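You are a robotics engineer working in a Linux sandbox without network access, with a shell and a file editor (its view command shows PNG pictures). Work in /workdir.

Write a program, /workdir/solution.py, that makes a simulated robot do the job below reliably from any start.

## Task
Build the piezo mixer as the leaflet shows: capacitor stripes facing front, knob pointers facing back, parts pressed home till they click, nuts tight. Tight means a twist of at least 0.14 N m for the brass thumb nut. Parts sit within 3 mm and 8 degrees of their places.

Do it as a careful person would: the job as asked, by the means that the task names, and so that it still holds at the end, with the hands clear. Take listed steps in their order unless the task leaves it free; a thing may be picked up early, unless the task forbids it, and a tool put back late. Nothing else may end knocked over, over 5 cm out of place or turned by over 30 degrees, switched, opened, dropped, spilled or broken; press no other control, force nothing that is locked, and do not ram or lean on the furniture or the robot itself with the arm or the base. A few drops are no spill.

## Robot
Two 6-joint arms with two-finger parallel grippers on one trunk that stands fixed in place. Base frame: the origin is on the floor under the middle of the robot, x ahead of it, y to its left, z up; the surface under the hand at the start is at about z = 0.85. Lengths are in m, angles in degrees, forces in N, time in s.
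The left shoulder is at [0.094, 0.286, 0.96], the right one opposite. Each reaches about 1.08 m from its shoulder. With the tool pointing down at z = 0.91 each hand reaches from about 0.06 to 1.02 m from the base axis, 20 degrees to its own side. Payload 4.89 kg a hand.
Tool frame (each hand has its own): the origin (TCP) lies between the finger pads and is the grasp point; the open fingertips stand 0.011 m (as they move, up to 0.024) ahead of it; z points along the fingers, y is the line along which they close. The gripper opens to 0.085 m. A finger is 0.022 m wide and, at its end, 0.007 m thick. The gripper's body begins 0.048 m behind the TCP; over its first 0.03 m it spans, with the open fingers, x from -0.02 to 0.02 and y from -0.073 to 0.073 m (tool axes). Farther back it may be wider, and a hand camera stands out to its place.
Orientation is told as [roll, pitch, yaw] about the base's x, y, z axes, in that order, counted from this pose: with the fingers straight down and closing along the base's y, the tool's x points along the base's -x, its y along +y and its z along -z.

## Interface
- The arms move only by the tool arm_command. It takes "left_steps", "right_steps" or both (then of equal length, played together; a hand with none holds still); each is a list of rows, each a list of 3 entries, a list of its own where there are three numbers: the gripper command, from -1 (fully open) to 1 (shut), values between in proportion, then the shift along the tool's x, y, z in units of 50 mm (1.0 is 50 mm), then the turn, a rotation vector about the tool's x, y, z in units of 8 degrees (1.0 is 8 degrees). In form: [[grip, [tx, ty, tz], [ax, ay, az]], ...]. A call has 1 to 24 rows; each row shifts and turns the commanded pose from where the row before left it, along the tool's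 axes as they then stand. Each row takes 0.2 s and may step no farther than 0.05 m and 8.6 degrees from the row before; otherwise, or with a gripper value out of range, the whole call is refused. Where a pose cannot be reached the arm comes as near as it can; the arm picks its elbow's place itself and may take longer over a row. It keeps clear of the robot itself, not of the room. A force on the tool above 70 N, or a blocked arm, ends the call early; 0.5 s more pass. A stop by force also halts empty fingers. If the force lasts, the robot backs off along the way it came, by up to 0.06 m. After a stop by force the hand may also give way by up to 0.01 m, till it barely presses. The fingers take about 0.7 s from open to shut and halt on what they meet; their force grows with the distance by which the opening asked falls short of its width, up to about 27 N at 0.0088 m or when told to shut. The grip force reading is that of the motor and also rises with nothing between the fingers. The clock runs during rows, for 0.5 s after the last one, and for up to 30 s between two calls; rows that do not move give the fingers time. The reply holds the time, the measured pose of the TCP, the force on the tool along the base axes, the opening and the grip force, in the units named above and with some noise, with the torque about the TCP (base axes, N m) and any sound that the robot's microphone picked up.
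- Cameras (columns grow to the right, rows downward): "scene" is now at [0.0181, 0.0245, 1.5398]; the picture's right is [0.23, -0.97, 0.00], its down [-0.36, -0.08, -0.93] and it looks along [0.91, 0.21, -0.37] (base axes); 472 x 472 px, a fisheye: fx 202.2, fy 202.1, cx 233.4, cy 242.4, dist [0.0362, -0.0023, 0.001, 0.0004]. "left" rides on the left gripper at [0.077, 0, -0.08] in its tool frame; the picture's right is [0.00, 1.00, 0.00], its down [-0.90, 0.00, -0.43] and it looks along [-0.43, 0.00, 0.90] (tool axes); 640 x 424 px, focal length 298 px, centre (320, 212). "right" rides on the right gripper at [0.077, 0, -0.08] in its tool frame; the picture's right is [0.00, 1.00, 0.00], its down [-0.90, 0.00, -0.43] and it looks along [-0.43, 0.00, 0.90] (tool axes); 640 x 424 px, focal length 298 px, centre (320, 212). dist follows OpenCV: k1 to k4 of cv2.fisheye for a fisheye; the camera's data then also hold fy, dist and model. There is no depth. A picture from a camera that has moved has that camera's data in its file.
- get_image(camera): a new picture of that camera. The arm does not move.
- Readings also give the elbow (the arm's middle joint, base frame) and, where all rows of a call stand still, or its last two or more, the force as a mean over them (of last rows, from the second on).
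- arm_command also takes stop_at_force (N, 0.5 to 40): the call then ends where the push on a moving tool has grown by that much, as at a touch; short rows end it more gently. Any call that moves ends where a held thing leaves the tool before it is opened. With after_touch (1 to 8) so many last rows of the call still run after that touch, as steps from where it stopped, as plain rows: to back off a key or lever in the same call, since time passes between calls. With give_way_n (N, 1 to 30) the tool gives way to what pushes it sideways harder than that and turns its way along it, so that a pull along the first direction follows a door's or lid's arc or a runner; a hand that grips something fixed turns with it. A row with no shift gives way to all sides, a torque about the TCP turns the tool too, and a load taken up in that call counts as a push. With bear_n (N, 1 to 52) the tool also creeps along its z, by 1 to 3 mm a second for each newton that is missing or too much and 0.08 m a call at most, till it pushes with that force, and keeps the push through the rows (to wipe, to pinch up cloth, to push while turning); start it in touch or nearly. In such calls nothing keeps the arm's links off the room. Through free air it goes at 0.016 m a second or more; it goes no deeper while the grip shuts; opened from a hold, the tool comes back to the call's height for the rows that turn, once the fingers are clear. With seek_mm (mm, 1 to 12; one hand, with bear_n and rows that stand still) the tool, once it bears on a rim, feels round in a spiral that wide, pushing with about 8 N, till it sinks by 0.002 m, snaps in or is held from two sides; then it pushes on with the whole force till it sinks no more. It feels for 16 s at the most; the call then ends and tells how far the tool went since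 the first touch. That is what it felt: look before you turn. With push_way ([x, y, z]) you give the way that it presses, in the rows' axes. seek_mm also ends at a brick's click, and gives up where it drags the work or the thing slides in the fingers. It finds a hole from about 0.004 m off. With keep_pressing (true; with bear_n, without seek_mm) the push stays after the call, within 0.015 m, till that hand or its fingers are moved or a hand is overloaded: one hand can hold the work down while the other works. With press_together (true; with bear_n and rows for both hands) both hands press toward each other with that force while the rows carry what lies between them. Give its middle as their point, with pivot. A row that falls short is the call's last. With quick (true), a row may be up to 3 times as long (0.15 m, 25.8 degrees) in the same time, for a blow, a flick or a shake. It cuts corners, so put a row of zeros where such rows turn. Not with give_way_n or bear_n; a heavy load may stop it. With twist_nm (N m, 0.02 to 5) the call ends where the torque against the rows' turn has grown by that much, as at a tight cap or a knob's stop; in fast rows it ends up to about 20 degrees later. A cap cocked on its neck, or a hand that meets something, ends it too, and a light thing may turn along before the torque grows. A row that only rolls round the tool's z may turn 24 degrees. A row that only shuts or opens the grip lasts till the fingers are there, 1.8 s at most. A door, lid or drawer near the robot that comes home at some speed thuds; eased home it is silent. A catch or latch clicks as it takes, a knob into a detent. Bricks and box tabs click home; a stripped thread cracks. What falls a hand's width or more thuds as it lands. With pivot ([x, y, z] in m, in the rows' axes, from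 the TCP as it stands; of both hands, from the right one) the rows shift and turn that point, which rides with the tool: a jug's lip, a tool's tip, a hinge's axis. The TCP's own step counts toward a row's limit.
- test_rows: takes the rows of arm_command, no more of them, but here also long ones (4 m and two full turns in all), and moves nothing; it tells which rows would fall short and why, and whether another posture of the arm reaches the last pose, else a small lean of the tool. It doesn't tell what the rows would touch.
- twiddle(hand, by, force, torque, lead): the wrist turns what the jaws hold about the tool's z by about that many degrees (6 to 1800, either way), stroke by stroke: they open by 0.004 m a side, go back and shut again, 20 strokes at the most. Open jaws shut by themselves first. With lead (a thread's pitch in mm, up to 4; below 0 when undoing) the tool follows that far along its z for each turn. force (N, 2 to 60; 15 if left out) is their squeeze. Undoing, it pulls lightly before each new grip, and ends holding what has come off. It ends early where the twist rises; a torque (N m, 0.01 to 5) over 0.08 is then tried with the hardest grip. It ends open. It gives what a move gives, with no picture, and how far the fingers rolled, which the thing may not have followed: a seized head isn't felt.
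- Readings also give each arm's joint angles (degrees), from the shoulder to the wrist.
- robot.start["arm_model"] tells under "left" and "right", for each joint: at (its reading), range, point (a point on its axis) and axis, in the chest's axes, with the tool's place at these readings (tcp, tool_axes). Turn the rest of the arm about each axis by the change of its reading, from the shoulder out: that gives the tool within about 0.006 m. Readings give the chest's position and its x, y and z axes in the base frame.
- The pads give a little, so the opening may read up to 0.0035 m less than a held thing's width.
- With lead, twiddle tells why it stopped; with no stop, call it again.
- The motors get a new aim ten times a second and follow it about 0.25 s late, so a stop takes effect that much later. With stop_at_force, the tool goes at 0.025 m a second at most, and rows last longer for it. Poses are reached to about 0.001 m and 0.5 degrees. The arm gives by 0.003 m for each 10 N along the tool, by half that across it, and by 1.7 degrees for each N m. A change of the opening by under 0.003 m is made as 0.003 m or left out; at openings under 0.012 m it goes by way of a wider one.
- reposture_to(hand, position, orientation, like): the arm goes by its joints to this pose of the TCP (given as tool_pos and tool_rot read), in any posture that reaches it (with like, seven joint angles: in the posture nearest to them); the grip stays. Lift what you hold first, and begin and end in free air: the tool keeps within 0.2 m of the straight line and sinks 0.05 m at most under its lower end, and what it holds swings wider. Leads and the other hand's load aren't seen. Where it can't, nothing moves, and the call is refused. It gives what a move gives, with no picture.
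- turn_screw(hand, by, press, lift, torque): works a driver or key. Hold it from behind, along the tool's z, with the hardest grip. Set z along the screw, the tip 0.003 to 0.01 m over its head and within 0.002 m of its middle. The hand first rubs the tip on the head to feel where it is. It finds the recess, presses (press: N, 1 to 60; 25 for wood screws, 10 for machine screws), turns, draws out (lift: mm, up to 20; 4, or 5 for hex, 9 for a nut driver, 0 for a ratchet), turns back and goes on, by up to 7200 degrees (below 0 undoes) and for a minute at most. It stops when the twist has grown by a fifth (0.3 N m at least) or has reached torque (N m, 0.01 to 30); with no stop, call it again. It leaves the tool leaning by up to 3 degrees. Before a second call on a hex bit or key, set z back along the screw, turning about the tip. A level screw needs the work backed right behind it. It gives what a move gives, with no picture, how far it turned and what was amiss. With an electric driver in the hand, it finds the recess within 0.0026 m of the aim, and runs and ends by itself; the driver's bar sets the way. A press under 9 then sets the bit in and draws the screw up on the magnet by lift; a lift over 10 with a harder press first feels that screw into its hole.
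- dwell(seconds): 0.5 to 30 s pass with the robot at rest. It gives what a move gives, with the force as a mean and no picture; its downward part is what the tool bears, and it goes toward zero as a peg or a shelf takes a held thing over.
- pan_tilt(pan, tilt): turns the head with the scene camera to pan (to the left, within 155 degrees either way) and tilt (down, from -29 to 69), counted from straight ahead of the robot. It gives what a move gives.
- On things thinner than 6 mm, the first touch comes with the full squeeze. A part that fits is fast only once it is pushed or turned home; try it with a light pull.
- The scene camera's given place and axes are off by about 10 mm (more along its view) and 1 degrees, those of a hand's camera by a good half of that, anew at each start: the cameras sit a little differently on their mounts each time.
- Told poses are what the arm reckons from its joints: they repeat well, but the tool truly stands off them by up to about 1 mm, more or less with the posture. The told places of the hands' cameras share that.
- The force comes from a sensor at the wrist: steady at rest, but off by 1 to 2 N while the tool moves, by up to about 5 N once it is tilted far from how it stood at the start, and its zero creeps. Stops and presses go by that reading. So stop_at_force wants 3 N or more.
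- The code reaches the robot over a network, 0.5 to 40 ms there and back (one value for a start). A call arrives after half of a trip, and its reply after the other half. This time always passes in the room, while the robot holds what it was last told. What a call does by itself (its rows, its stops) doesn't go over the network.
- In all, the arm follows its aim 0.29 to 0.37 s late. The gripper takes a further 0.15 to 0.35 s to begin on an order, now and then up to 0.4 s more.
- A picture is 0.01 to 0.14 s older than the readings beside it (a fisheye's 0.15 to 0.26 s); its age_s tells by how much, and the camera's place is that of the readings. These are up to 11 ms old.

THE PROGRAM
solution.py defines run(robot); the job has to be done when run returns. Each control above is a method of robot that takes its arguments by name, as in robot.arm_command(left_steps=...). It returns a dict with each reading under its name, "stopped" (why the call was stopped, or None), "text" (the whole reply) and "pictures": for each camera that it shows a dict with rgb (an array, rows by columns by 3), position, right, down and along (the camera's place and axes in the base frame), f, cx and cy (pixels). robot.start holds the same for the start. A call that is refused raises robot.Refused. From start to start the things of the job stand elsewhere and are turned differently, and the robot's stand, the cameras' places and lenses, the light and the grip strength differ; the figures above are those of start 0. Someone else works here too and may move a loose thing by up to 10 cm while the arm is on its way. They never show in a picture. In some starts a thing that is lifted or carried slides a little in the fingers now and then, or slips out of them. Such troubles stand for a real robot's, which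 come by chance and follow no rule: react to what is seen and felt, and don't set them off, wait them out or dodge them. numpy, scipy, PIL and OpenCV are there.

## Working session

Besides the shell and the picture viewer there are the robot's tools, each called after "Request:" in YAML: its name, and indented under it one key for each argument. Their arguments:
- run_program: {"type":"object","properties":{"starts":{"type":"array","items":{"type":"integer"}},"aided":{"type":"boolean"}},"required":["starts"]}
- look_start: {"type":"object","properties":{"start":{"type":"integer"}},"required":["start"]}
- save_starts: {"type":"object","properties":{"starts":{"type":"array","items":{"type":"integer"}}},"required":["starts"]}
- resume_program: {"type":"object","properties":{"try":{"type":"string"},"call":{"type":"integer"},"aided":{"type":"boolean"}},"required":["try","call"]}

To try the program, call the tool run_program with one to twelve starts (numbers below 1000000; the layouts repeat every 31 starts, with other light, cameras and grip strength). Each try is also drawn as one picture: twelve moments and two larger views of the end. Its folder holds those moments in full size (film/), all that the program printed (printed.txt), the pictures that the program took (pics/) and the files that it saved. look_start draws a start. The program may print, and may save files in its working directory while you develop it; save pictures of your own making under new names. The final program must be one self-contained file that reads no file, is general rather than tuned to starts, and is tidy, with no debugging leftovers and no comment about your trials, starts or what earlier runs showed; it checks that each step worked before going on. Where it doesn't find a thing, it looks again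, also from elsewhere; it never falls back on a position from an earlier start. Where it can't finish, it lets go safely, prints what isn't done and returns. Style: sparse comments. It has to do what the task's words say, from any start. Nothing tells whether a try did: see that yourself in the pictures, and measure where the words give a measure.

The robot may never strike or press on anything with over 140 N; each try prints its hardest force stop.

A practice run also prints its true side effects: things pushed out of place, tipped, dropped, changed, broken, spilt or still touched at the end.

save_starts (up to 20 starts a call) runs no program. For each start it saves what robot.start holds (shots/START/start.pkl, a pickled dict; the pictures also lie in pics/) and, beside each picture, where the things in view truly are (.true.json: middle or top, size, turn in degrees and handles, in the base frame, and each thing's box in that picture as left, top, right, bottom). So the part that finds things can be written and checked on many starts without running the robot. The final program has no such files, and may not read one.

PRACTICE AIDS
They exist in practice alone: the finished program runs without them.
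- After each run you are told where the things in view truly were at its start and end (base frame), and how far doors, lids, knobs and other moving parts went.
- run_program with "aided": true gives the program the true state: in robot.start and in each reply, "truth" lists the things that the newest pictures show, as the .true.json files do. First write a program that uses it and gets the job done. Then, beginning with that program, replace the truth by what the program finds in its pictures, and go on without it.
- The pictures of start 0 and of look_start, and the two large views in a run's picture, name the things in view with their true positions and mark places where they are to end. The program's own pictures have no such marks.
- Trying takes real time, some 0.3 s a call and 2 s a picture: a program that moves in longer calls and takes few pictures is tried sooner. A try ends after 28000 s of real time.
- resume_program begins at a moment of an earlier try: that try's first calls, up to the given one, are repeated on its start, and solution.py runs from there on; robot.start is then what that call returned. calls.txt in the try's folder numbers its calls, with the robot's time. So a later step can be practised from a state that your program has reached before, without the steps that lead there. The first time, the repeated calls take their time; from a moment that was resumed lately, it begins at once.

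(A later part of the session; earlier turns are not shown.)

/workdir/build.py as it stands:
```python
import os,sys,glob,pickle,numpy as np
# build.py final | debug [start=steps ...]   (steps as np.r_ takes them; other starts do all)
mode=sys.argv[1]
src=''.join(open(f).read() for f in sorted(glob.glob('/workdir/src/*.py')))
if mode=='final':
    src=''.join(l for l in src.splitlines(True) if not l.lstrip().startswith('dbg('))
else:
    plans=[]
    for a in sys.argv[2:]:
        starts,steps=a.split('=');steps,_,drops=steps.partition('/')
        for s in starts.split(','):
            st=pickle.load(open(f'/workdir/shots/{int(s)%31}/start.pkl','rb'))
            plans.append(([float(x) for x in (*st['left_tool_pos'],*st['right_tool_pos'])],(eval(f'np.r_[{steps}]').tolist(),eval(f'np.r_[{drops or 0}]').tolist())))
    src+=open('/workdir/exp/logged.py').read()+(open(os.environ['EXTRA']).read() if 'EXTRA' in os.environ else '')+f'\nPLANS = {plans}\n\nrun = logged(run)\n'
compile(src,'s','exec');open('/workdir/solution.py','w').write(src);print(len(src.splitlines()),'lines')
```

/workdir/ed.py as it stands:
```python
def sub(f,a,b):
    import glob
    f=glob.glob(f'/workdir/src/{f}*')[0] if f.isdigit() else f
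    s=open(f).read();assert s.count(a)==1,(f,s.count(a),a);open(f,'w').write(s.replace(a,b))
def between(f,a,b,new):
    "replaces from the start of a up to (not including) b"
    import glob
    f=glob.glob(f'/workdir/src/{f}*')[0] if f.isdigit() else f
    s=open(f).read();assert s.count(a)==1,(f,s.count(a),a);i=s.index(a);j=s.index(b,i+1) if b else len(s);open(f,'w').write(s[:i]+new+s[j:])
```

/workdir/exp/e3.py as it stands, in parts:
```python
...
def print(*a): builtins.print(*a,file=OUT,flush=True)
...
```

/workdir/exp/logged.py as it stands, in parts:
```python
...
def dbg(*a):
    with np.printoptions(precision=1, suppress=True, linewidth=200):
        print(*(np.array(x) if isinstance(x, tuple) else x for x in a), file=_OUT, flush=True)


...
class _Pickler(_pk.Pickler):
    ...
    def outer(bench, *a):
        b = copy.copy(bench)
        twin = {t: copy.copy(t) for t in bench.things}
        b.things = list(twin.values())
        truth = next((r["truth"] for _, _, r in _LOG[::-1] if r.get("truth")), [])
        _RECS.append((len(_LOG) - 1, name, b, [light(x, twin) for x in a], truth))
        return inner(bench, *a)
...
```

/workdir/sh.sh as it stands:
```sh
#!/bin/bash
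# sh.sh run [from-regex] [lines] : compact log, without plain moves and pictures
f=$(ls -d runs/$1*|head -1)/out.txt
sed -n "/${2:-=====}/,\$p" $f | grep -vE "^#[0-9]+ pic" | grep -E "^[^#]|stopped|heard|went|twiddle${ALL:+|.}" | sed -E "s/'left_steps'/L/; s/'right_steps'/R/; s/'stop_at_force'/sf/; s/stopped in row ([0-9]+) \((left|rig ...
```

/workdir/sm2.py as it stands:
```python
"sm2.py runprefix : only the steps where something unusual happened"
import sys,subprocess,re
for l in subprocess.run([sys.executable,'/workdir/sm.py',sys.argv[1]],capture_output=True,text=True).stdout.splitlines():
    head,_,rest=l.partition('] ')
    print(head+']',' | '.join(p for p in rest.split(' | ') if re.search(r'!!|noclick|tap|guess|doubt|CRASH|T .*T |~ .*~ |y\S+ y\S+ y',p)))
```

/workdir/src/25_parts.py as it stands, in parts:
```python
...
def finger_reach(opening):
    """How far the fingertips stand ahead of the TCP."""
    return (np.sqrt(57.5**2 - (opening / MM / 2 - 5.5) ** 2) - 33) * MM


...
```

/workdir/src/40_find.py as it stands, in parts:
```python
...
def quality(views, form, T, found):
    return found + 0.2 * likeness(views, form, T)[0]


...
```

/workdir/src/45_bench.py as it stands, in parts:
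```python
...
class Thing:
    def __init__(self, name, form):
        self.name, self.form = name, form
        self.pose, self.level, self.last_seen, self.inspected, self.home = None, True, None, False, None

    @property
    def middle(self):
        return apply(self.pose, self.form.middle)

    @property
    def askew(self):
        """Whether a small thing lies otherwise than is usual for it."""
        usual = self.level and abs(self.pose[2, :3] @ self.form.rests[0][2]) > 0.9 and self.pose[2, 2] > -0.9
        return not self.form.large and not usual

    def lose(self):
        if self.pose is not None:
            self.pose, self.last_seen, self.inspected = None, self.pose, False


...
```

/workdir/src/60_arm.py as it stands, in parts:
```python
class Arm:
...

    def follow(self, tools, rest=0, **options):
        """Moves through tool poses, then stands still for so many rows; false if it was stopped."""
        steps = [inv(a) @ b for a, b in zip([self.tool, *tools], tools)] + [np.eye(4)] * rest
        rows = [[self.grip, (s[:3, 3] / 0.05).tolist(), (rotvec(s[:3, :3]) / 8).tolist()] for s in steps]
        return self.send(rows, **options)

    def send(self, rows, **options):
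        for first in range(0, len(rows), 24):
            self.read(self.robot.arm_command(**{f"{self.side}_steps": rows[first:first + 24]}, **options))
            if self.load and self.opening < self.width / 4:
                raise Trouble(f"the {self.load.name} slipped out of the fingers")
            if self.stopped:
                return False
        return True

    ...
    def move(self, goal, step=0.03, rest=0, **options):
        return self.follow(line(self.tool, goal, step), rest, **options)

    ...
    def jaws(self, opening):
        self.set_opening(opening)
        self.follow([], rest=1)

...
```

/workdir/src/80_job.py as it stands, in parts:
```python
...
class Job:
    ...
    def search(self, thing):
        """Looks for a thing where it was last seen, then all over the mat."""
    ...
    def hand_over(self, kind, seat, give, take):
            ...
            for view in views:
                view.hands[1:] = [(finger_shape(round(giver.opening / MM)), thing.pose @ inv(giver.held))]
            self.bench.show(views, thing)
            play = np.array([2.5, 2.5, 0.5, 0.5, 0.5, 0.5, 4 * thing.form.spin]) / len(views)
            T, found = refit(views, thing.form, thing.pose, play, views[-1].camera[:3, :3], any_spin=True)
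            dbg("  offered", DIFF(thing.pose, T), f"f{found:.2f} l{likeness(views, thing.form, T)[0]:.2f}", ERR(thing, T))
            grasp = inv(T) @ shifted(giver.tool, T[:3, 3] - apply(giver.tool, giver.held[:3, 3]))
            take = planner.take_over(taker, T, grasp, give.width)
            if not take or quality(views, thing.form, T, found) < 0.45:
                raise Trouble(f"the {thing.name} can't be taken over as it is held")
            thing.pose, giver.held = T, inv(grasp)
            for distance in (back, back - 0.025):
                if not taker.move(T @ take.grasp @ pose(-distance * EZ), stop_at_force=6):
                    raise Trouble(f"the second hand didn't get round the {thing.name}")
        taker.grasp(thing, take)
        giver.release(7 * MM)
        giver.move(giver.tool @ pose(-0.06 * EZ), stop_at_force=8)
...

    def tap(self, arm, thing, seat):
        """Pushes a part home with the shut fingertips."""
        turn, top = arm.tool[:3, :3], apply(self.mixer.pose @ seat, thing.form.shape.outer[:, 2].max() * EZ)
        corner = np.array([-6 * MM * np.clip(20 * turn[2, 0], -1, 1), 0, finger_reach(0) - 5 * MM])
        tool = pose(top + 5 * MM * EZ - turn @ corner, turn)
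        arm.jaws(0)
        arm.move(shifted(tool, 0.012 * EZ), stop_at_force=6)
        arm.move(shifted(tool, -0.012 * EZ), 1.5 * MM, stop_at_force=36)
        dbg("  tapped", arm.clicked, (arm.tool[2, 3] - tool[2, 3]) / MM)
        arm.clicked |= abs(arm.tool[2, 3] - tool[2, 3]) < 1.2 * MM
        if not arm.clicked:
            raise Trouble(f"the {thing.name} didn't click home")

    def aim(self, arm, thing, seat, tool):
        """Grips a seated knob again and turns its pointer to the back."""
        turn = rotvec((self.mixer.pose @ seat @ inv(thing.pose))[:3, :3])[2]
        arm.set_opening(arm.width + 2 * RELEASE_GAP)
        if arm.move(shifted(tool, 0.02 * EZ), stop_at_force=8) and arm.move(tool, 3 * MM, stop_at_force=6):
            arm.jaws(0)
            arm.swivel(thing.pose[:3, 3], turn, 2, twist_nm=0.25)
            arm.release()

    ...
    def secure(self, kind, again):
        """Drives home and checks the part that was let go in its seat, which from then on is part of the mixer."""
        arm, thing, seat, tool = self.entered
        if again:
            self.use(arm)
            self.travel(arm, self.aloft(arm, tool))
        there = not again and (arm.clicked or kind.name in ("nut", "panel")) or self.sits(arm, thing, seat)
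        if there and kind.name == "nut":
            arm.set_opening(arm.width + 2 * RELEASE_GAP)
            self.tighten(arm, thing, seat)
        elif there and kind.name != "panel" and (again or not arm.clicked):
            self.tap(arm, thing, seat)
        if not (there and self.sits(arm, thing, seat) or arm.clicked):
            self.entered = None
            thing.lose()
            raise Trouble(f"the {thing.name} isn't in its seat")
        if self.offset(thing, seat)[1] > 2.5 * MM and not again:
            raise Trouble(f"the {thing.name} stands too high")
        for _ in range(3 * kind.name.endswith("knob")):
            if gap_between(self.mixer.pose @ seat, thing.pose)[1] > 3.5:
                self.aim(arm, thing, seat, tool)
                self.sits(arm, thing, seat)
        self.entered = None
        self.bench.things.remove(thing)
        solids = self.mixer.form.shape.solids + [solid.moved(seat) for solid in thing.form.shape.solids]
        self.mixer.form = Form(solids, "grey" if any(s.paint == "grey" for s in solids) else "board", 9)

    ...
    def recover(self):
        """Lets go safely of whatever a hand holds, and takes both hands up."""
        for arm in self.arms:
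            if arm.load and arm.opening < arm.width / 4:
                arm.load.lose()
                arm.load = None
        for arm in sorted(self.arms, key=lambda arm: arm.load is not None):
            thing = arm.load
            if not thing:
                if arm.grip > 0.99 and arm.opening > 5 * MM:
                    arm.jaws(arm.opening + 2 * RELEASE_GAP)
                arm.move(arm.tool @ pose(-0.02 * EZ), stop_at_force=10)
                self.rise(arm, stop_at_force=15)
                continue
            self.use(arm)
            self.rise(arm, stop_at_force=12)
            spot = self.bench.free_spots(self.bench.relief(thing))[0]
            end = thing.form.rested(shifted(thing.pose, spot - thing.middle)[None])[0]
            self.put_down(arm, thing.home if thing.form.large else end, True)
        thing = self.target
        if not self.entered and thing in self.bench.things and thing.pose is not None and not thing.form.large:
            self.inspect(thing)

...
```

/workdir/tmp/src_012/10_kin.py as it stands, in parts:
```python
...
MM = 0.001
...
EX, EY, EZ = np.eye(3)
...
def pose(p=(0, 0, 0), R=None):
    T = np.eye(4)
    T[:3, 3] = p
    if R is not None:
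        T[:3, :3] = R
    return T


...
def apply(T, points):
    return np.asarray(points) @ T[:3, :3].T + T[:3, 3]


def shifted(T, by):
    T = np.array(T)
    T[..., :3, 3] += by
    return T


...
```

```bash
cd /workdir && grep -h "  offered" runs/01[5-9]*/out.txt runs/02*/out.txt | python -c "
import sys,re
rows=[]
for l in sys.stdin:
    m=re.search(r'f([-\d.]+) l([-\d.]+)',l)
    rows.append((float(m[1])+.2*float(m[2]),re.sub(r' +',' ',l.strip())))
rows.sort();print(len(rows))
for q,l in rows[:16]: print(round(q,2),l[:140])
"; W=175 bash sh.sh 020_start27 "===== red card" 400 | grep -v "^ alt\|track chassis" | grep -B12 -A6 TROUBLE | head -40
```

```text
300
0.41 offered [ 0.3 -0. -0.1 -0. -0.1 -0.1] f0.58 l-0.86 E[-0.2 -0.2 0.8] tilt 45/45 yaw -1.7
0.46 offered [ 0.1 -0. 0. -0. 0.5 0.6] f0.74 l-1.41 E[0.2 1.2 0.1] tilt 45/45 yaw -0.3
0.47 offered [ 0.2 -0. 0. -0. 0.4 0.4] f0.62 l-0.73 E[0.4 0.1 1.1] tilt 45/46 yaw -1.4
0.49 offered [ 0.3 0.1 -0.4 -0.1 0.7 0.8] f0.77 l-1.38 E[0.1 1.2 0.1] tilt 45/45 yaw -0.9
0.51 offered [-0.1 -0. 0.1 -0. -0.2 -0.2] f0.63 l-0.59 E[ 0.7 -0.1 -0. ] tilt 45/45 yaw -0.1
0.51 offered [-0.2 0. -0. -0. 0. 0.1] f0.54 l-0.13 E[ 0.4 2.2 -0.3] tilt 45/46 yaw -0.6
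0.55 offered [-0.3 -0.2 0.7 -0. -2.3 -2.3] f0.62 l-0.35 E[-0.5 -0.2 0.9] tilt 45/45 yaw -1.6
0.56 offered [-0.2 0.1 -0. -0. 0.1 0.1] f0.63 l-0.37 E[ 0.2 2.1 -0.3] tilt 45/47 yaw -18.0
0.56 offered [-0.2 -0.1 0.3 -0. -3.7 -3.7] f0.64 l-0.39 E[0.2 0.2 0.1] tilt 45/46 yaw -1.9
0.57 offered [ 0.1 0. -0.1 -0. -0.1 -0.1] f0.72 l-0.73 E[0.2 2.2 0.9] tilt 45/45 yaw -1.8
0.57 offered [ 0. 0.6 -1.5 -0. -0.2 -0.2] f0.56 l0.07 E[ 0.5 2.2 -0.3] tilt 45/46 yaw -0.7
0.58 offered [ 0.3 -2.4 0.9 0. 0.8 0.8] f0.46 l0.61 E[ 0.2 -5. 3.4] tilt 45/13 yaw -9.8
0.59 offered [ 0.4 -0.8 0.2 0. 0.3 0.3] f0.44 l0.74 E[ 0.6 -5.8 3.7] tilt 45/13 yaw -9.3
0.6 offered [-0.2 0. -0.1 -0. -0.5 -0.5] f0.70 l-0.51 E[ 0.3 0.5 -0.4] tilt 45/46 yaw 0.3
0.61 offered [ 0.1 0. -0.1 -0. 0.8 0.7] f0.72 l-0.53 E[ 0.8 0.1 -0.1] tilt 45/45 yaw -1.9
0.64 offered [ -0.6 -0.2 -0.3 -0.1 -74.5 74.6] f0.59 l0.26 E[-0.3 -0.1 0.5] tilt 45/42 yaw 2.2
 seated yellow card [-0.4 -0.3 -0.3 0 0 0 ] f0.57 l0.75 E[-0.8 0.4 -0.6] tilt 0/0 yaw -1.1
===== green card cpu 82
plan green card False [('left', (4.7), ([-20.5, -0.9, 1.7, 7.7, 0.6, 6.4]))]
 track green card [1.6 -2.9 0 0 0 0 ] f0.64 l1.48 5252 E[-1.5 0 -0.2] tilt 90/90 yaw 0.0
 track green card [0 0 0 0 0 0.2] f0.59 l1.25 5874 E[-1.6 0.1 -0.2] tilt 90/90 yaw 0.2
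#271 t505.8 {L: 13, sf: 4} p[0.3622, -0.066, 0.8759] F[-0.3, -2.5, 0.8] w40.3 g30.6 STOP@9
found green card [369.6 -71 855.8] [-10 0 -0] True 1.43 E[-0.4 1 -0.2] tilt 90/90 yaw 0.3
plan green card True [('left', (0.5), ([-19 , 0 , 15.7, 10 , 0 , 0 ])), ('right', (6.7), ([0 , 0 , 37.2, 0 , 0 , -10 ]))]
 track green card [0.6 0.2 0 0 0 0.1] f0.66 l1.79 2961 E[0.2 1.2 -0.2] tilt 90/90 yaw 0.4
 track green card [0 -0.5 0 0 0 -0.3] f0.69 l1.73 5377 E[0.2 0.6 -0.2] tilt 90/90 yaw 0.1
 held green card [-0.1 0 0 0 0 0 ] f0.61 l1.51 E[0.3 0.6 -0.2] tilt 90/90 yaw -17.9
#285 t523.7 {L: 10} p[0.3693, -0.007, 0.9461] F[-0.4, -2.8, -0.1] w26.3 g2.1 the held thing left the tool
TROUBLE the arm didn't get to its goal
TROUBLE the green card slipped out of the fingers
found green card [367.8 -53.4 855.8] [-10 0 -0] True 1.87 E[1.8 1.6 -0.2] tilt 90/90 yaw 0.3
plan green card True [('left', (0.7), ([-19 , 0 , 15.7, 10 , 0 , 0 ])), ('right', (6.7), ([0 , 0 , 37.2, 0 , 0 , -10 ]))]
 track green card [-2.2 -0.4 0 0 0 -0.1] f0.66 l1.85 3011 E[-0.4 1.2 -0.2] tilt 90/90 yaw 0.2
 track green card [0.3 -0.2 0 0 0 -0.4] f0.64 l1.72 5346 E[-0.1 1 -0.2] tilt 90/90 yaw -0.2
 held green card [-0.1 -0.1 0 0 0 0 ] f0.59 l1.52 E[0 0.7 -0.2] tilt 90/90 yaw -34.3
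 held green card [-0.1 0.1 0 0 0 0 ] f0.55 l0.37 E[0 0.2 -0.2] tilt 45/45 yaw -0.4
```

```bash
cd /workdir && grep -h "  offered" runs/01[5-9]*/out.txt runs/02*/out.txt | python -c "
import sys,re
rows=[]
for l in sys.stdin:
    m=re.search(r'f([-\d.]+) l([-\d.]+)',l)
    rows.append((float(m[1]),re.sub(r' +',' ',l.strip())))
rows.sort();print(len(rows))
for q,l in rows[:14]: print(l[:140])
"; grep -h "left the tool" runs/0*/out.txt | cut -c1-170
```

```text
300
offered [ 0.4 -0.8 0.2 0. 0.3 0.3] f0.44 l0.74 E[ 0.6 -5.8 3.7] tilt 45/13 yaw -9.3
offered [ 0.3 -2.4 0.9 0. 0.8 0.8] f0.46 l0.61 E[ 0.2 -5. 3.4] tilt 45/13 yaw -9.8
offered [-0.2 0. -0. -0. 0. 0.1] f0.54 l-0.13 E[ 0.4 2.2 -0.3] tilt 45/46 yaw -0.6
offered [ 0. 0.6 -1.5 -0. -0.2 -0.2] f0.56 l0.07 E[ 0.5 2.2 -0.3] tilt 45/46 yaw -0.7
offered [-0.2 -0.4 0.1 0. 0. 0. ] f0.56 l1.01 E[-1.2 -5.1 -1.7] tilt 45/136 yaw -48.9
offered [ 0.3 -0. -0.1 -0. -0.1 -0.1] f0.58 l-0.86 E[-0.2 -0.2 0.8] tilt 45/45 yaw -1.7
offered [-1.3 -2.8 0.9 0. 1.8 1.8] f0.58 l0.91 E[-1. -4.7 -1.8] tilt 45/136 yaw -48.9
offered [ -0.6 -0.2 -0.3 -0.1 -74.5 74.6] f0.59 l0.26 E[-0.3 -0.1 0.5] tilt 45/42 yaw 2.2
offered [ 0.1 -0. -0.1 -0. -0.2 0.2] f0.61 l0.27 E[-0.2 -0.2 0.4] tilt 45/42 yaw 2.3
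offered [-1.1 -0.2 -1. -0. 5.5 -5.3] f0.61 l0.38 E[-0.7 -0.3 -0.7] tilt 45/47 yaw 0.8
offered [ 0.2 -0. 0. -0. 0.4 0.4] f0.62 l-0.73 E[0.4 0.1 1.1] tilt 45/46 yaw -1.4
offered [-0.3 -0.2 0.7 -0. -2.3 -2.3] f0.62 l-0.35 E[-0.5 -0.2 0.9] tilt 45/45 yaw -1.6
offered [ 0.2 -0.3 -0.1 0. 0. 0. ] f0.63 l1.13 E[-0.5 -0.8 -0.9] tilt 45/45 yaw -0.1
offered [ 1.3 -0.1 0.9 -0. -0.1 0. ] f0.63 l1.03 E[0.7 0.5 0.1] tilt 45/45 yaw 0.0
#68 t145.9 r3.0  {'left_steps': 15} p[0.5898, 0.4367, 0.9755] F[0.6, 0.5, 0.5] w0.0 g28.2 stopped in row 7 (left hand): the held thing left the tool; the commanded pose i
#22 t52.3 r2.1  {'left_steps': 4} p[0.856, 0.4527, 0.9764] F[-0.1, -0.2, 0.1] w0.0 g32.6 stopped in row 4 (left hand): the held thing left the tool; the commanded pose is
#63 t142.3 r4.1  {'left_steps': 24} p[0.6786, 0.0221, 0.9962] F[-0.3, 0.0, 0.0] w0.0 g20.9 heard: thud stopped in row 9 (left hand): the held thing left the tool; the com
#75 t161.9 r3.0  {'right_steps': 4} p[0.5897, -0.0214, 0.9712] F[0.2, 0.5, 0.7] w0.0 g20.2 stopped in row 4 (right hand): the held thing left the tool; the commanded pose
#90 t174.7 r2.0  {'left_steps': 3, 'stop_at_force': 6} p[0.4326, 0.0436, 0.9336] F[0.3, -0.7, 0.9] w14.0 g1.5 stopped in row 2 (left hand): the held thing left the tool; 
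#434 t830.5 r2.8  {'left_steps': 24} p[0.6133, 0.1361, 0.972] F[-0.1, -0.7, -0.4] w0.0 g26.1 heard: thud stopped in row 12 (left hand): the held thing left the tool; the 
#86 t163.6 r1.9  {'right_steps': 20} p[0.5281, 0.0142, 0.9948] F[-0.3, 0.7, -2.6] w0.0 g24.5 heard: thud stopped in row 4 (right hand): the held thing left the tool; the 
#150 t281.9 r0.7  {'right_steps': 1, 'stop_at_force': 10} p[0.3509, -0.3794, 1.0807] F[0.0, 0.2, -0.1] w35.2 g0.0 stopped in row 1 (left hand): the held thing left the to
#190 t352.7 r2.2  {'left_steps': 19} p[0.8249, 0.2324, 0.9946] F[-0.2, 0.0, -1.2] w0.0 g21.9 heard: thud stopped in row 8 (left hand): the held thing left the tool; the c
#437 t780.8 r1.5  {'left_steps': 4} p[0.5309, -0.0442, 0.9717] F[-0.9, -0.6, 0.3] w0.0 g23.3 stopped in row 4 (left hand): the held thing left the tool; the commanded pos
#719 t1287.5 r2.1  {'left_steps': 4} p[0.4185, 0.0201, 0.9723] F[-2.5, -0.7, 0.3] w0.0 g24.7 stopped in row 4 (left hand): the held thing left the tool; the commanded pos
#56 t121.9 r3.7  {'left_steps': 12, 'stop_at_force': 4} p[0.4354, -0.0414, 0.887] F[-0.6, 0.4, 4.8] w0.0 g20.9 stopped in row 7 (left hand): the held thing left the tool;
#178 t327.1 r0.7  {'left_steps': 1, 'stop_at_force': 10} p[0.3987, 0.3798, 1.3507] F[-0.1, 0.3, -0.4] w53.6 g0.0 stopped in row 1 (right hand): the held thing left the to
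#121 t236.9 r4.5  {'left_steps': 20} p[0.7972, 0.1178, 0.983] F[0.1, -0.3, 0.3] w0.0 g20.0 stopped in row 18 (left hand): the held thing left the tool; the commanded pose
#799 t1392.5 r1.8  {'left_steps': 24} p[0.6756, -0.0364, 0.9705] F[-0.3, 0.2, 0.4] w0.0 g18.2 heard: thud stopped in row 5 (left hand): the held thing left the tool; the 
#38 t92.2 r1.7  {'right_steps': 4} p[0.4203, 0.0319, 0.9764] F[0.2, 0.3, 0.5] w0.0 g20.0 stopped in row 4 (right hand): the held thing left the tool; the commanded pose i
#382 t707.6 r2.4  {'right_steps': 4} p[0.7069, -0.0717, 0.9714] F[0.3, 0.4, 1.6] w0.0 g21.2 stopped in row 4 (right hand): the held thing left the tool; the commanded pos
#22 t59.4 r1.8  {'left_steps': 4} p[0.858, 0.4537, 0.9764] F[-0.2, -0.1, -0.5] w0.0 g32.6 stopped in row 4 (left hand): the held thing left the tool; the commanded pose i
#347 t588.4 r5.6  {'right_steps': 19} p[0.4446, 0.032, 0.9314] F[0.8, 1.1, -1.2] w28.8 g0.1 stopped in row 18 (right hand): the held thing left the tool; the commanded po
#91 t197.8 r2.6  {'left_steps': 1, 'stop_at_force': 6} p[0.7098, 0.1122, 0.9361] F[-0.4, -0.8, 1.0] w0.0 g21.1 stopped in row 1 (left hand): the held thing left the tool;
#159 t311.5 r4.7  {'left_steps': 2, 'stop_at_force': 6} p[0.6822, 0.2398, 0.9439] F[0.3, 0.3, -0.2] w0.0 g32.6 stopped in row 2 (left hand): the held thing left the tool;
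#198 t372.3 r3.9  {'left_steps': 2, 'stop_at_force': 6} p[0.6808, 0.2404, 0.9554] F[-0.1, 0.0, 0.0] w0.0 g32.8 stopped in row 2 (left hand): the held thing left the tool;
#49 t106.2 r1.6  {'left_steps': 1, 'stop_at_force': 10} p[0.7633, 0.3198, 0.9082] F[-0.3, 1.2, 0.8] w0.0 g20.1 stopped in row 1 (left hand): the held thing left the tool;
#449 t855.2 r2.5  {'left_steps': 24} p[0.7867, 0.1669, 0.9738] F[-0.4, -0.6, -0.1] w0.0 g18.0 stopped in row 9 (left hand): the held thing left the tool; the commanded po
#349 t590.4 r2.3  {'left_steps': 24} p[0.6487, 0.0003, 0.9752] F[-0.5, 0.1, 0.0] w0.0 g28.2 heard: thud stopped in row 6 (left hand): the held thing left the tool; the co
#331 t634.8 r2.6  {'right_steps': 4} p[0.5885, -0.0893, 0.9719] F[0.1, 1.3, 0.7] w0.0 g19.5 stopped in row 4 (right hand): the held thing left the tool; the commanded pos
#416 t819.2 r6.9  {'right_steps': 24} p[0.6782, 0.0033, 0.9729] F[-0.6, -0.8, 0.7] w0.0 g35.4 heard: thud stopped in row 21 (right hand): the held thing left the tool; th
#145 t286.0 r1.9  {'left_steps': 4} p[0.706, 0.6005, 0.9652] F[1.2, 0.4, 1.5] w0.0 g23.0 stopped in row 4 (left hand): the held thing left the tool; the commanded pose is
#285 t523.7 r2.9  {'left_steps': 10} p[0.3693, -0.007, 0.9461] F[-0.4, -2.8, -0.1] w26.3 g2.1 stopped in row 9 (left hand): the held thing left the tool; the commanded po
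#67 t147.0 r4.1  {'left_steps': 2, 'stop_at_force': 6} p[0.5846, 0.162, 0.9448] F[-0.4, 1.0, 0.7] w0.0 g27.7 stopped in row 2 (left hand): the held thing left the tool; t
#140 t284.2 r2.4  {'left_steps': 1, 'stop_at_force': 10} p[0.602, 0.3353, 0.8981] F[-0.6, -2.3, -1.0] w0.0 g29.1 stopped in row 1 (left hand): the held thing left the too
#276 t540.8 r1.8  {'left_steps': 3} p[0.6156, 0.459, 0.9534] F[-1.1, -0.9, 0.6] w0.0 g28.8 stopped in row 3 (left hand): the held thing left the tool; the commanded pose 
```

```bash
cd /workdir && python sm2.py 020_start30 | cut -c1-200; W=175 bash sh.sh 020_start30 "===== capacitor" 400 | grep -v "^ alt\|track chassis" | grep -B9 -A4 TROUBLE | head -60
```

```text
30 [1513s] cap: R1.7 L2.5 !!#67 the capacitor slipped out of the fingers!! !!#76 there is no way to take the capacitor!! L1.7R5.4 L1.6R4.8 T 181s | cap: L6.7R4.7 L7.5R6.5 !!#139 the fingers didn't clo
 end f0.50 pins 0.46
 end f0.46 pins 0.15
found cap [581.6 334.5 870.1] [-0.6 6.6 -7.5] False 1.51 E[-2.4 -1.5 9.1] tilt 139/90 yaw 10.8
plan cap True [('left', (2.5), ([2.1, -5.7, 29.6, -1.4, 4 , -9.1]))]
 track cap [2 -0.6 0 0 0 -2.4] f0.83 l1.39 2399 E[0.8 0.2 0 ] tilt 0/0 yaw -1.3
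 track cap [0.5 -0.1 0 0 0 -0.2] f0.81 l1.46 3380 E[1.3 0.1 0 ] tilt 0/0 yaw -1.4
 held cap [-0.1 -0.2 0 0.1 0 0.3] f0.79 l1.23 E[1.7 0.3 0 ] tilt 0/0 yaw -1.4
 held cap [0.1 0 0 0.2 0 0.4] f0.80 l-0.13 E[1.1 0.4 -0.4] tilt 0/1 yaw -1.7
#67 t147.0 {L: 2, sf: 6} p[0.5846, 0.162, 0.9448] F[-0.4, 1.0, 0.7] w0.0 g27.7 the held thing left the tool
TROUBLE the cap slipped out of the fingers
 end f0.76 pins -0.01
 end f0.78 pins -1.61
found cap [563.7 160.2 877.7] [2.3 9.7 0 ] True 1.47 E[-2.3 0.2 -2.3] tilt 90/97 yaw -88.7
 end f0.23 pins 0.83
 end f0.19 pins 0.57
found cap [510.1 66.8 878.2] [-3.7 -9.3 0 ] True 1.13 E[-55.9 -93.2 -1.8] tilt 90/97 yaw -77.7
TROUBLE there is no way to take the cap
 end f0.66 pins -1.07
 end f0.63 pins -1.15
found cap [564.5 160.6 881.2] [-9.9 -1.1 0.1] False 1.04 E[-1.5 0.6 1.2] tilt 90/97 yaw -83.9
plan cap True [('left', (1.7), ([-21.6, -1.9, -4 , 10 , 0.9, 0 ])), ('right', (5.4), ([0 , 0 , 34.3, 0 , 0 , -10 ]))]
--
#125 t253.3 {R: 10, 'bear_n': 27} p[0.5896, 0.1645, 0.9063] F[-1.4, -2.1, 24.7] w22.1 g35.7 heard: snap
 pressed True [0.6 0 -3.7 0.4 -0.8 0.6] E[0.8 0.8 -3.7] tilt 1/0 yaw 1.9
 seated cap [-0.2 0 0.7 0 0 0 ] f0.77 l-0.13 E[0.3 0 0.7] tilt 0/0 yaw 0.3
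===== cap cpu 71
plan cap True [('left', (6.7), ([-5.6, 15.3, -4 , 3.4, -9.4, 0 ])), ('right', (4.7), ([-1.1, 3.1, 38 , 0.6, -1.6, -9.8]))]
 track cap [1.1 -1.5 0.1 -42.9 -36.7 73.3] f0.63 l1.43 1482 E[-1.8 -2.3 9.2] tilt 140/90 yaw 20.6
plan cap True [('left', (7.5), ([-15.3, -5.6, -4 , 9.4, 3.4, 0 ])), ('right', (6.5), ([0 , 0 , 34.3, 0 , 0 , -10 ]))]
 track cap [0.3 -0.8 -0.7 1.5 0.8 1.1] f0.65 l1.44 1528 E[-1.7 -2.8 8.6] tilt 139/90 yaw 23.6
 track cap [1.3 -0.5 -0.3 2 0.8 1.6] f0.59 l1.42 2360 E[-0.7 -3 8.4] tilt 138/90 yaw 27.3
TROUBLE the fingers didn't close on the cap as expected
#140 t284.2 {L: 1, sf: 10} p[0.602, 0.3353, 0.8981] F[-0.6, -2.3, -1.0] w0.0 g29.1 the held thing left the tool
 end f0.62 pins 0.29
 end f0.60 pins 0.30
found cap [583.3 338.9 864.6] [9.9 -0.7 -1.4] False 1.41 E[1.3 0.9 3.6] tilt 98/90 yaw -88.9
--
#261 t514.2 {R: 6, 'bear_n': 27, 'seek_mm': 2} p[0.5223, 0.2419, 0.9159] F[0.4, -0.4, 2.6] w11.9 g35.9 went: [-0.0008, -0.0006, -0.006] heard: snap SANK
 pressed True [-0.4 -0.3 1.3 0.4 -0.1 -0.3] E[-0.4 0.2 1 ] tilt 0/0 yaw -0.1
 seated red card [0 0.1 0.6 0 0 0 ] f0.67 l0.65 E[-0.2 0.6 0.3] tilt 0/0 yaw 0.3
===== yellow card cpu 91
found yellow card [614.4 470.3 864.8] [-10 0 -0] True 1.13 E[-0.6 0.3 -1.2] tilt 90/107 yaw 1.8
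plan yellow card False [('left', (9.1), ([-24.4, 10.7, 9.6, 6.4, -7.6, 0.6]))]
 track yellow card [0 -0.7 0 0 0 -0.4] f0.68 l1.44 3060 E[-0.6 -0.4 -1.2] tilt 90/107 yaw 1.4
 track yellow card [0.6 0 0 0 0 -0.6] f0.68 l1.51 4749 E[0 -0.3 -1.2] tilt 90/107 yaw 0.7
#276 t540.8 {L: 3} p[0.6156, 0.459, 0.9534] F[-1.1, -0.9, 0.6] w0.0 g28.8 the held thing left the tool
TROUBLE the yellow card slipped out of the fingers
found yellow card [607.6 471.8 870.5] [0 0 -10] True 0.66 E[2.6 0.8 -2.5] tilt 180/180 yaw -41.4
found yellow card [604.5 471 873.9] [0 0 -10] False 0.71 E[-0.5 0 0.9] tilt 180/180 yaw -76.4
plan yellow card False [('left', (15.5), ([19.5, -7 , -6.2, -4.7, 1.7, 8.7]))]
 track yellow card [-0.5 0 0.5 0.4 -3.3 0.4] f0.80 l0.80 4093 E[-0.4 0.1 1.4] tilt 177/180 yaw 9.8
 track yellow card [0.2 -0.5 -0.4 -0.2 0.5 -0.1] f0.73 l0.75 5652 E[-0.3 -0.5 0.9] tilt 177/180 yaw 6.2
TROUBLE the fingers didn't close on the yellow card as expected
found yellow card [619.6 500.8 858.8] [-10 0 -0] True 1.65 E[-0.4 -0.2 2.8] tilt 90/90 yaw 0.0
plan yellow card False [('left', (6.3), ([-21 , 0.5, 8 , 9.4, 0.8, -3.3]))]
 track yellow card [-0.4 -0.8 0 0 0 -0.2] f0.86 l1.45 4176 E[-0.8 -1 2.8] tilt 90/90 yaw -0.2
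 track yellow card [0.3 -0.6 0 0 0 0.1] f0.78 l1.28 6504 E[-0.5 -1.6 2.8] tilt 90/90 yaw -0.1
```

```bash
cd /workdir && python - <<'E'
from ed import *
sub('60','''            if self.load and self.opening < self.width / 4:
                raise Trouble''','''            if self.dropped:
                raise Trouble''')
sub('60','''    def follow(self, tools''','''    @property
    def dropped(self):
        return self.load and (self.opening < self.width / 4 or "left the tool" in self.stopped)

    def follow(self, tools''')
sub('80','''            if arm.load and arm.opening < arm.width / 4:
''','''            if arm.dropped:
''')
sub('80','if not take or quality(views, thing.form, T, found) < 0.45:','if not take or found < 0.48:')
between('80','    def tap(self','    def aim(self','''    def tap(self, arm, thing, seat):
        """Pushes a part home with the shut fingertips; false if it stays up."""
        turn, top = arm.tool[:3, :3], apply(self.mixer.pose @ seat, thing.form.shape.outer[:, 2].max() * EZ)
        corner = np.array([-6 * MM * np.clip(20 * turn[2, 0], -1, 1), 0, finger_reach(0) - 5 * MM])
        tool = pose(top + 5 * MM * EZ - turn @ corner, turn)
        arm.jaws(0)
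        for force in (36, 40):
            arm.move(shifted(tool, 0.012 * EZ), stop_at_force=6)
            arm.move(shifted(tool, -0.012 * EZ), 1.5 * MM, stop_at_force=force)
            dbg("  tapped", arm.clicked, (arm.tool[2, 3] - tool[2, 3]) / MM)
            arm.clicked |= abs(arm.tool[2, 3] - tool[2, 3]) < 1.2 * MM
            if arm.clicked:
                break
        return arm.clicked

''')
sub('80','''            self.tap(arm, thing, seat)
''','''            there = self.tap(arm, thing, seat)
''')
E
grep -h "tapped" runs/01[5-9]*/out.txt runs/02*/out.txt | awk '{print $2, sprintf("%.1f",$3)}' | sort | uniq -c | tr '\n' ';'; grep -A12 "===== yellow knob" runs/020_start27/out.txt >/dev/null; W=175 bash sh.sh 020_start27 "===== yellow knob" 20 | grep -v "^ alt\|track chassis"; W=175 bash sh.sh 020_start45 "===== module" 60 | grep -v "^ alt\|track chassis" | sed -n 6,34p
```

```text
      1 False -1.1;      1 False -11.4;      1 False -11.7;      1 False -11.9;      1 False -12.0;      1 False -12.3;      2 False -12.7;      1 False -5.3;      1 False -7.6;      1 False -9.1;      1 False 1.8;      1 False 2.3;      1 False 3.9;      1 False 4.1;      1 False 4.2;      1 False 4.3;      1 False 5.4;      1 False 7.3;      3 False 7.5;      5 False 7.6;      1 True -0.1;      1 True -0.3;      2 True -0.4;      1 True -0.7;      1 True -1.1;      1 True -1.2;      1 True -3.5;      2 True 0.0;      1 True 0.4;      1 True 0.5;      2 True 1.0;      1 True 4.6;===== yellow knob cpu 115
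plan yellow knob True [('left', (0.2), ([0 , 0 , 27.3, 0 , 0 , -10 ]))]
 track yellow knob [-0.7 0.1 0 0 0 1.4] f0.65 l1.64 842 E[0.6 -0.4 -0.2] tilt 0/0 yaw 2.4
 track yellow knob [-0.4 0.2 0 0 0 -3.8] f0.61 l1.65 1512 E[0.2 -0.2 -0.2] tilt 0/0 yaw -1.4
 held yellow knob [0.3 0 0 0 0 -0.4] f0.61 l1.58 E[0.3 0.2 -0.2] tilt 0/0 yaw -1.1
 held yellow knob [-0.1 -0.2 0 0 0 0.3] f0.24 l0.27 E[0.2 0.3 -5.1] tilt 0/0 yaw -3.8
 SLID yellow knob [-1.3 0.2 -3.2 0 -0.6 -1.1] f0.65 l0.54 E[1 -0.6 -1.9] tilt 1/0 yaw -2.5
 held yellow knob [0 0 0 0 0 -0] f0.65 l0.54 E[0.8 -0.4 -1.8] tilt 0/1 yaw -2.6
#665 t1259.2 {L: 8, sf: 5} p[0.4232, 0.2406, 0.9468] F[0.5, -0.6, 0.6] w18.9 g30.3 STOP@4
 touched [0.1 0.4 9.5 -0.1 -0.5 0.4] E[0.1 -0.2 -1.6] tilt 1/0 yaw -2.1
#666 t1263.2 {L: 6, 'bear_n': 19, 'seek_mm': 2} p[0.424, 0.2387, 0.9356] F[0.5, -0.8, 1.8] w18.9 g30.9 went: [0.0008, -0.0019, -0.0112] SANK
 pressed False [0.8 -1.5 -1.8 -0.8 -0.4 0.4] E[0.9 -0.1 -1.9] tilt 1/0 yaw -2.1
 held yellow knob [0.1 0 0 0 0 -0.1] f0.62 l0.55 E[0.9 -0.1 -1.9] tilt 1/0 yaw -2.0
#670 t1269.4 {L: 1} p[0.424, 0.2389, 0.9356] F[-0.1, -0.6, 0.3] w26.3 g0.0 heard: snap
 held module [-0.1 0 0 0 0 0 ] f0.59 l1.74 E[0.4 -0.4 -0.3] tilt 0/0 yaw -0.5
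 held module [-0.1 0 0 0 0 0 ] f0.56 l1.79 E[0.5 -0.1 0.3] tilt 0/0 yaw -0.4
 SLID module [-1.1 -0.1 1.3 0 -2.1 0 ] f0.71 l1.68 E[1.8 -0.3 -0.4] tilt 2/0 yaw -0.4
#181 t345.2 {L: 6, sf: 5} p[0.777, 0.0931, 0.9133] F[2.5, 1.1, 0.4] w28.0 g31.7 STOP@5
 touched [1.5 -0.2 7.7 -0.2 -0.1 0.3] E[2.2 -0.2 -0.8] tilt 0/2 yaw 0.0
#182 t362.5 {L: 6, 'bear_n': 26.157999999999998, 'seek_mm': 2} p[0.7743, 0.0938, 0.9107] F[6.5, 0.9, 8.3] w28.0 g31.9 went: [-0.0023, 0.0007, -0.0008]
 pressed False [-0.4 0.2 5.3 -0.4 -1.4 2 ] E[1.3 0.3 -1.1] tilt 1/2 yaw 0.6
 held module [-0.3 0.1 0 0 0.1 0 ] f0.79 l1.86 E[1.6 0.4 -1 ] tilt 1/2 yaw 0.6
#186 t367.8 {L: 6, sf: 4} p[0.7747, 0.0935, 0.911] F[0.8, 2.0, 2.4] w28.3 g31.8 STOP@2
 seated module [1 -0.4 6.2 0 0 0 ] f0.57 l1.94 E[2.2 -1.1 -1.3] tilt 0/1 yaw 0.1
TROUBLE the module isn't in its seat
found module [783.1 96.1 887.1] [0 0 -10] True 1.93 E[3.1 2.1 -0.9] tilt 180/1 yaw 0.4
found module [780.9 92.7 888.6] [-4.5 -0.8 8.9] False 1.56 E[0.9 -1.3 0.6] tilt 27/1 yaw -8.8
plan module True [('left', (5.2), ([0 , -0.6, 30.6, 0 , 0 , -10 ]))]
 track module [0.4 -0.2 0.2 9.1 -1.4 -0.1] f0.58 l1.80 2731 E[1.2 -2.2 1.1] tilt 18/1 yaw -8.8
 track module [-0.4 0.1 0 0.7 0.2 -1.1] f0.53 l1.77 3395 E[0.8 -2.2 1.1] tilt 18/1 yaw -9.9
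 held module [0.3 0 0 0 0 0 ] f0.34 l1.48 E[3.4 -2.5 0.2] tilt 18/6 yaw 0.8
 held module [0.2 0 0 0 0 0 ] f0.31 l1.08 E[3.3 -1.9 -0.5] tilt 0/16 yaw -0.0
 held module [0 0 0 0 0 -0] f0.37 l1.49 E[3.6 -1.3 -0.6] tilt 0/17 yaw -0.6
#216 t406.9 {L: 6, sf: 5} p[0.7817, 0.0931, 0.9177] F[0.2, 0.5, 0.6] w29.7 g31.8 STOP@3
 touched [0 -0.1 10 0.1 0.1 -0.2] E[3.9 -1.9 -0.5] tilt 0/17 yaw -1.0
#217 t424.1 {L: 6, 'bear_n': 26.404, 'seek_mm': 2} p[0.7825, 0.0951, 0.9171] F[-3.1, 0.6, 8.3] w29.7 g31.6 went: [0.001, 0.0019, -0.0004]
 pressed False [2 1.8 4.6 0 -0.4 -0.3] E[2.9 0.1 -3.9] tilt 0/8 yaw -0.1
 held module [-0.4 -0.2 -0.1 0 0 0 ] f0.43 l1.88 E[3.2 -0.1 -3.8] tilt 0/8 yaw -0.1
 SLID module [1.8 0.1 -2.5 0 5.6 0 ] f0.67 l1.81 E[1.5 0.1 -1.4] tilt 5/8 yaw -0.1
#221 t429.3 {L: 6, sf: 4} p[0.783, 0.094, 0.9123] F[-0.3, 1.0, 1.2] w28.0 g32.1 STOP@2
 seated module [0.2 1.2 0.7 0 0 0 ] f0.55 l1.97 E[5.4 0.6 -6.7] tilt 0/0 yaw 0.2
#228 t442.4 {L: 16, sf: 36} p[0.7814, 0.0924, 0.9236] F[0.0, 0.3, 3.9] w0.0 g22.7 STOP@16
 tapped False 7.330899505107347
```

```bash
cd /workdir && for f in $(grep -lE "tapped False (1\.[2-9]|[2-5]\.)" runs/01[5-9]*/out.txt runs/02*/out.txt); do echo $f; grep -E "seated|tapped|TROUBLE" $f | grep -E -B1 -A1 "tapped False (1\.[2-9]|[2-5]\.)" | sed -E 's/ +/ /g' | cut -c1-130| head -9; done
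```

```text
runs/016_start14/out.txt
TROUBLE the capacitor slipped out of the fingers
 tapped False 1.8488874575109948
TROUBLE the capacitor didn't click home
runs/017_start2/out.txt
TROUBLE the capacitor isn't in its seat
 tapped False 5.41957220440259
TROUBLE the capacitor didn't click home
 seated capacitor [ 0.6 0.1 0.4 -0. 0. 0.2] f0.59 l0.30 E[-0.8 -0.2 -6.7] tilt 0/180 yaw 27.8
 tapped False 4.306701072981145
TROUBLE the capacitor didn't click home
 seated capacitor [ 0.7 0.3 0.1 -0. 0. -0.9] f0.56 l0.36 E[-0.6 0.1 -7. ] tilt 0/180 yaw 44.2
 tapped False 4.12298231823327
TROUBLE the capacitor didn't click home
runs/018_start13/out.txt
 seated capacitor [ 0.1 -0. 0.1 -0. 0. -0.7] f0.71 l0.43 E[-0.8 -0.5 0. ] tilt 0/0 yaw -1.0
 tapped False 2.307453142814442
TROUBLE the module didn't click home
```

```bash
cd /workdir && grep -B7 -A9 -E "tapped False 2.3" runs/018_start13/out.txt | sed -E 's/ +/ /g' | cut -c1-170; echo; grep -B3 -A7 -E "tapped False 1.8" runs/016_start14/out.txt | sed -E 's/ +/ /g' | cut -c1-170
```

```text
#332 t609.2 r6.7 {'left_steps': 10, 'bear_n': 27} p[0.7175, 0.205, 0.911] F[-4.5, 0.8, 26.7] w28.1 g42.6
HOP press [ 0. -0.7] False [-0.1 -1.8 6.9 -0.1 -0.3 0.2] E[ 0. 0.1 -0.6] tilt 0/0 yaw 0.3
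#333 t611.3 r4.0 {'left_steps': 1} p[0.7181, 0.2053, 0.911] F[-0.2, 0.2, 0.2] w34.8 g0.0
#334 t612.8 r2.7 {'left_steps': 1, 'stop_at_force': 8} p[0.7178, 0.2048, 0.919] F[-0.8, 0.7, -0.1] w34.8 g0.0
#335 t614.0 r2.2 {'left_steps': 1} p[0.7178, 0.2049, 0.9189] F[-0.9, 0.6, -0.1] w28.1 g42.8
#336 t615.1 r2.5 {'left_steps': 1, 'stop_at_force': 6} p[0.7185, 0.2004, 0.9291] F[0.3, 0.9, -0.6] w28.1 g43.0
#337 t619.2 r9.0 {'left_steps': 17, 'stop_at_force': 36} p[0.719, 0.2003, 0.919] F[-6.2, 1.3, 29.1] w28.1 g43.1
 tapped False 2.307453142814442
TROUBLE the module didn't click home
#338 t621.3 r3.5 {'left_steps': 1} p[0.7197, 0.2008, 0.9191] F[0.0, 0.1, 0.2] w34.8 g0.1
#339 t622.8 r2.1 {'left_steps': 1, 'stop_at_force': 10} p[0.7186, 0.2024, 0.9248] F[-1.1, 0.2, 0.1] w34.8 g0.0
#340 t625.2 r3.7 {'left_steps': 2, 'stop_at_force': 15} p[0.7183, 0.2025, 0.9701] F[-0.5, 0.7, -0.3] w34.8 g0.2
#341 t626.6 r2.1 {'right_steps': 1, 'stop_at_force': 10} p[0.3514, -0.3806, 1.1006] F[-0.1, 0.1, 0.3] w85.1 g0.0
#342 t627.5 r1.3 {'right_steps': 1} p[0.3501, -0.3805, 1.0798] F[-0.4, 0.6, 1.1] w85.1 g0.0
#343 t628.4 r1.3 {'left_steps': 1} p[0.7185, 0.2054, 0.9699] F[-0.4, 0.6, -0.1] w34.8 g0.1
#344 pic left r1.0
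 track chassis [-0.7 0.1 0. 0. 0. 0.2] f0.78 l1.29 101702 E[-0.1 -0.3 0. ] tilt 0/0 yaw 0.3

#172 t340.1 r1.0 {'left_steps': 1} p[0.8276, 0.1679, 0.9372] F[-0.1, 0.0, -0.3] w0.0 g20.2
#173 t340.9 r0.8 {'left_steps': 1, 'stop_at_force': 6} p[0.8215, 0.1677, 0.9371] F[0.3, 0.2, 0.6] w0.0 g20.3
#174 t344.8 r3.8 {'left_steps': 16, 'stop_at_force': 36} p[0.8187, 0.1667, 0.927] F[-11.1, -0.4, 26.2] w0.0 g15.4
 tapped False 1.8488874575109948
TROUBLE the capacitor didn't click home
#175 t346.2 r1.6 {'left_steps': 1, 'stop_at_force': 10} p[0.8213, 0.168, 0.9328] F[-0.1, 0.4, -0.3] w0.0 g19.6
#176 t348.3 r1.7 {'left_steps': 2, 'stop_at_force': 15} p[0.8212, 0.1679, 0.9698] F[-0.1, -0.4, -0.4] w0.0 g19.9
#177 t349.7 r1.2 {'right_steps': 1, 'stop_at_force': 10} p[0.3501, -0.3796, 1.101] F[-0.7, 0.3, 0.0] w35.2 g0.0
#178 t350.5 r0.7 {'right_steps': 1} p[0.3504, -0.3795, 1.0797] F[-0.4, 0.0, 0.6] w35.2 g0.1
#179 t351.3 r0.8 {'left_steps': 1} p[0.8255, 0.1672, 0.9697] F[-0.5, 0.4, 0.0] w0.0 g19.9
#180 pic left r0.8
```

```bash
cd /workdir && python build.py debug && python -c "import solution"
```

```text
2236 lines
```

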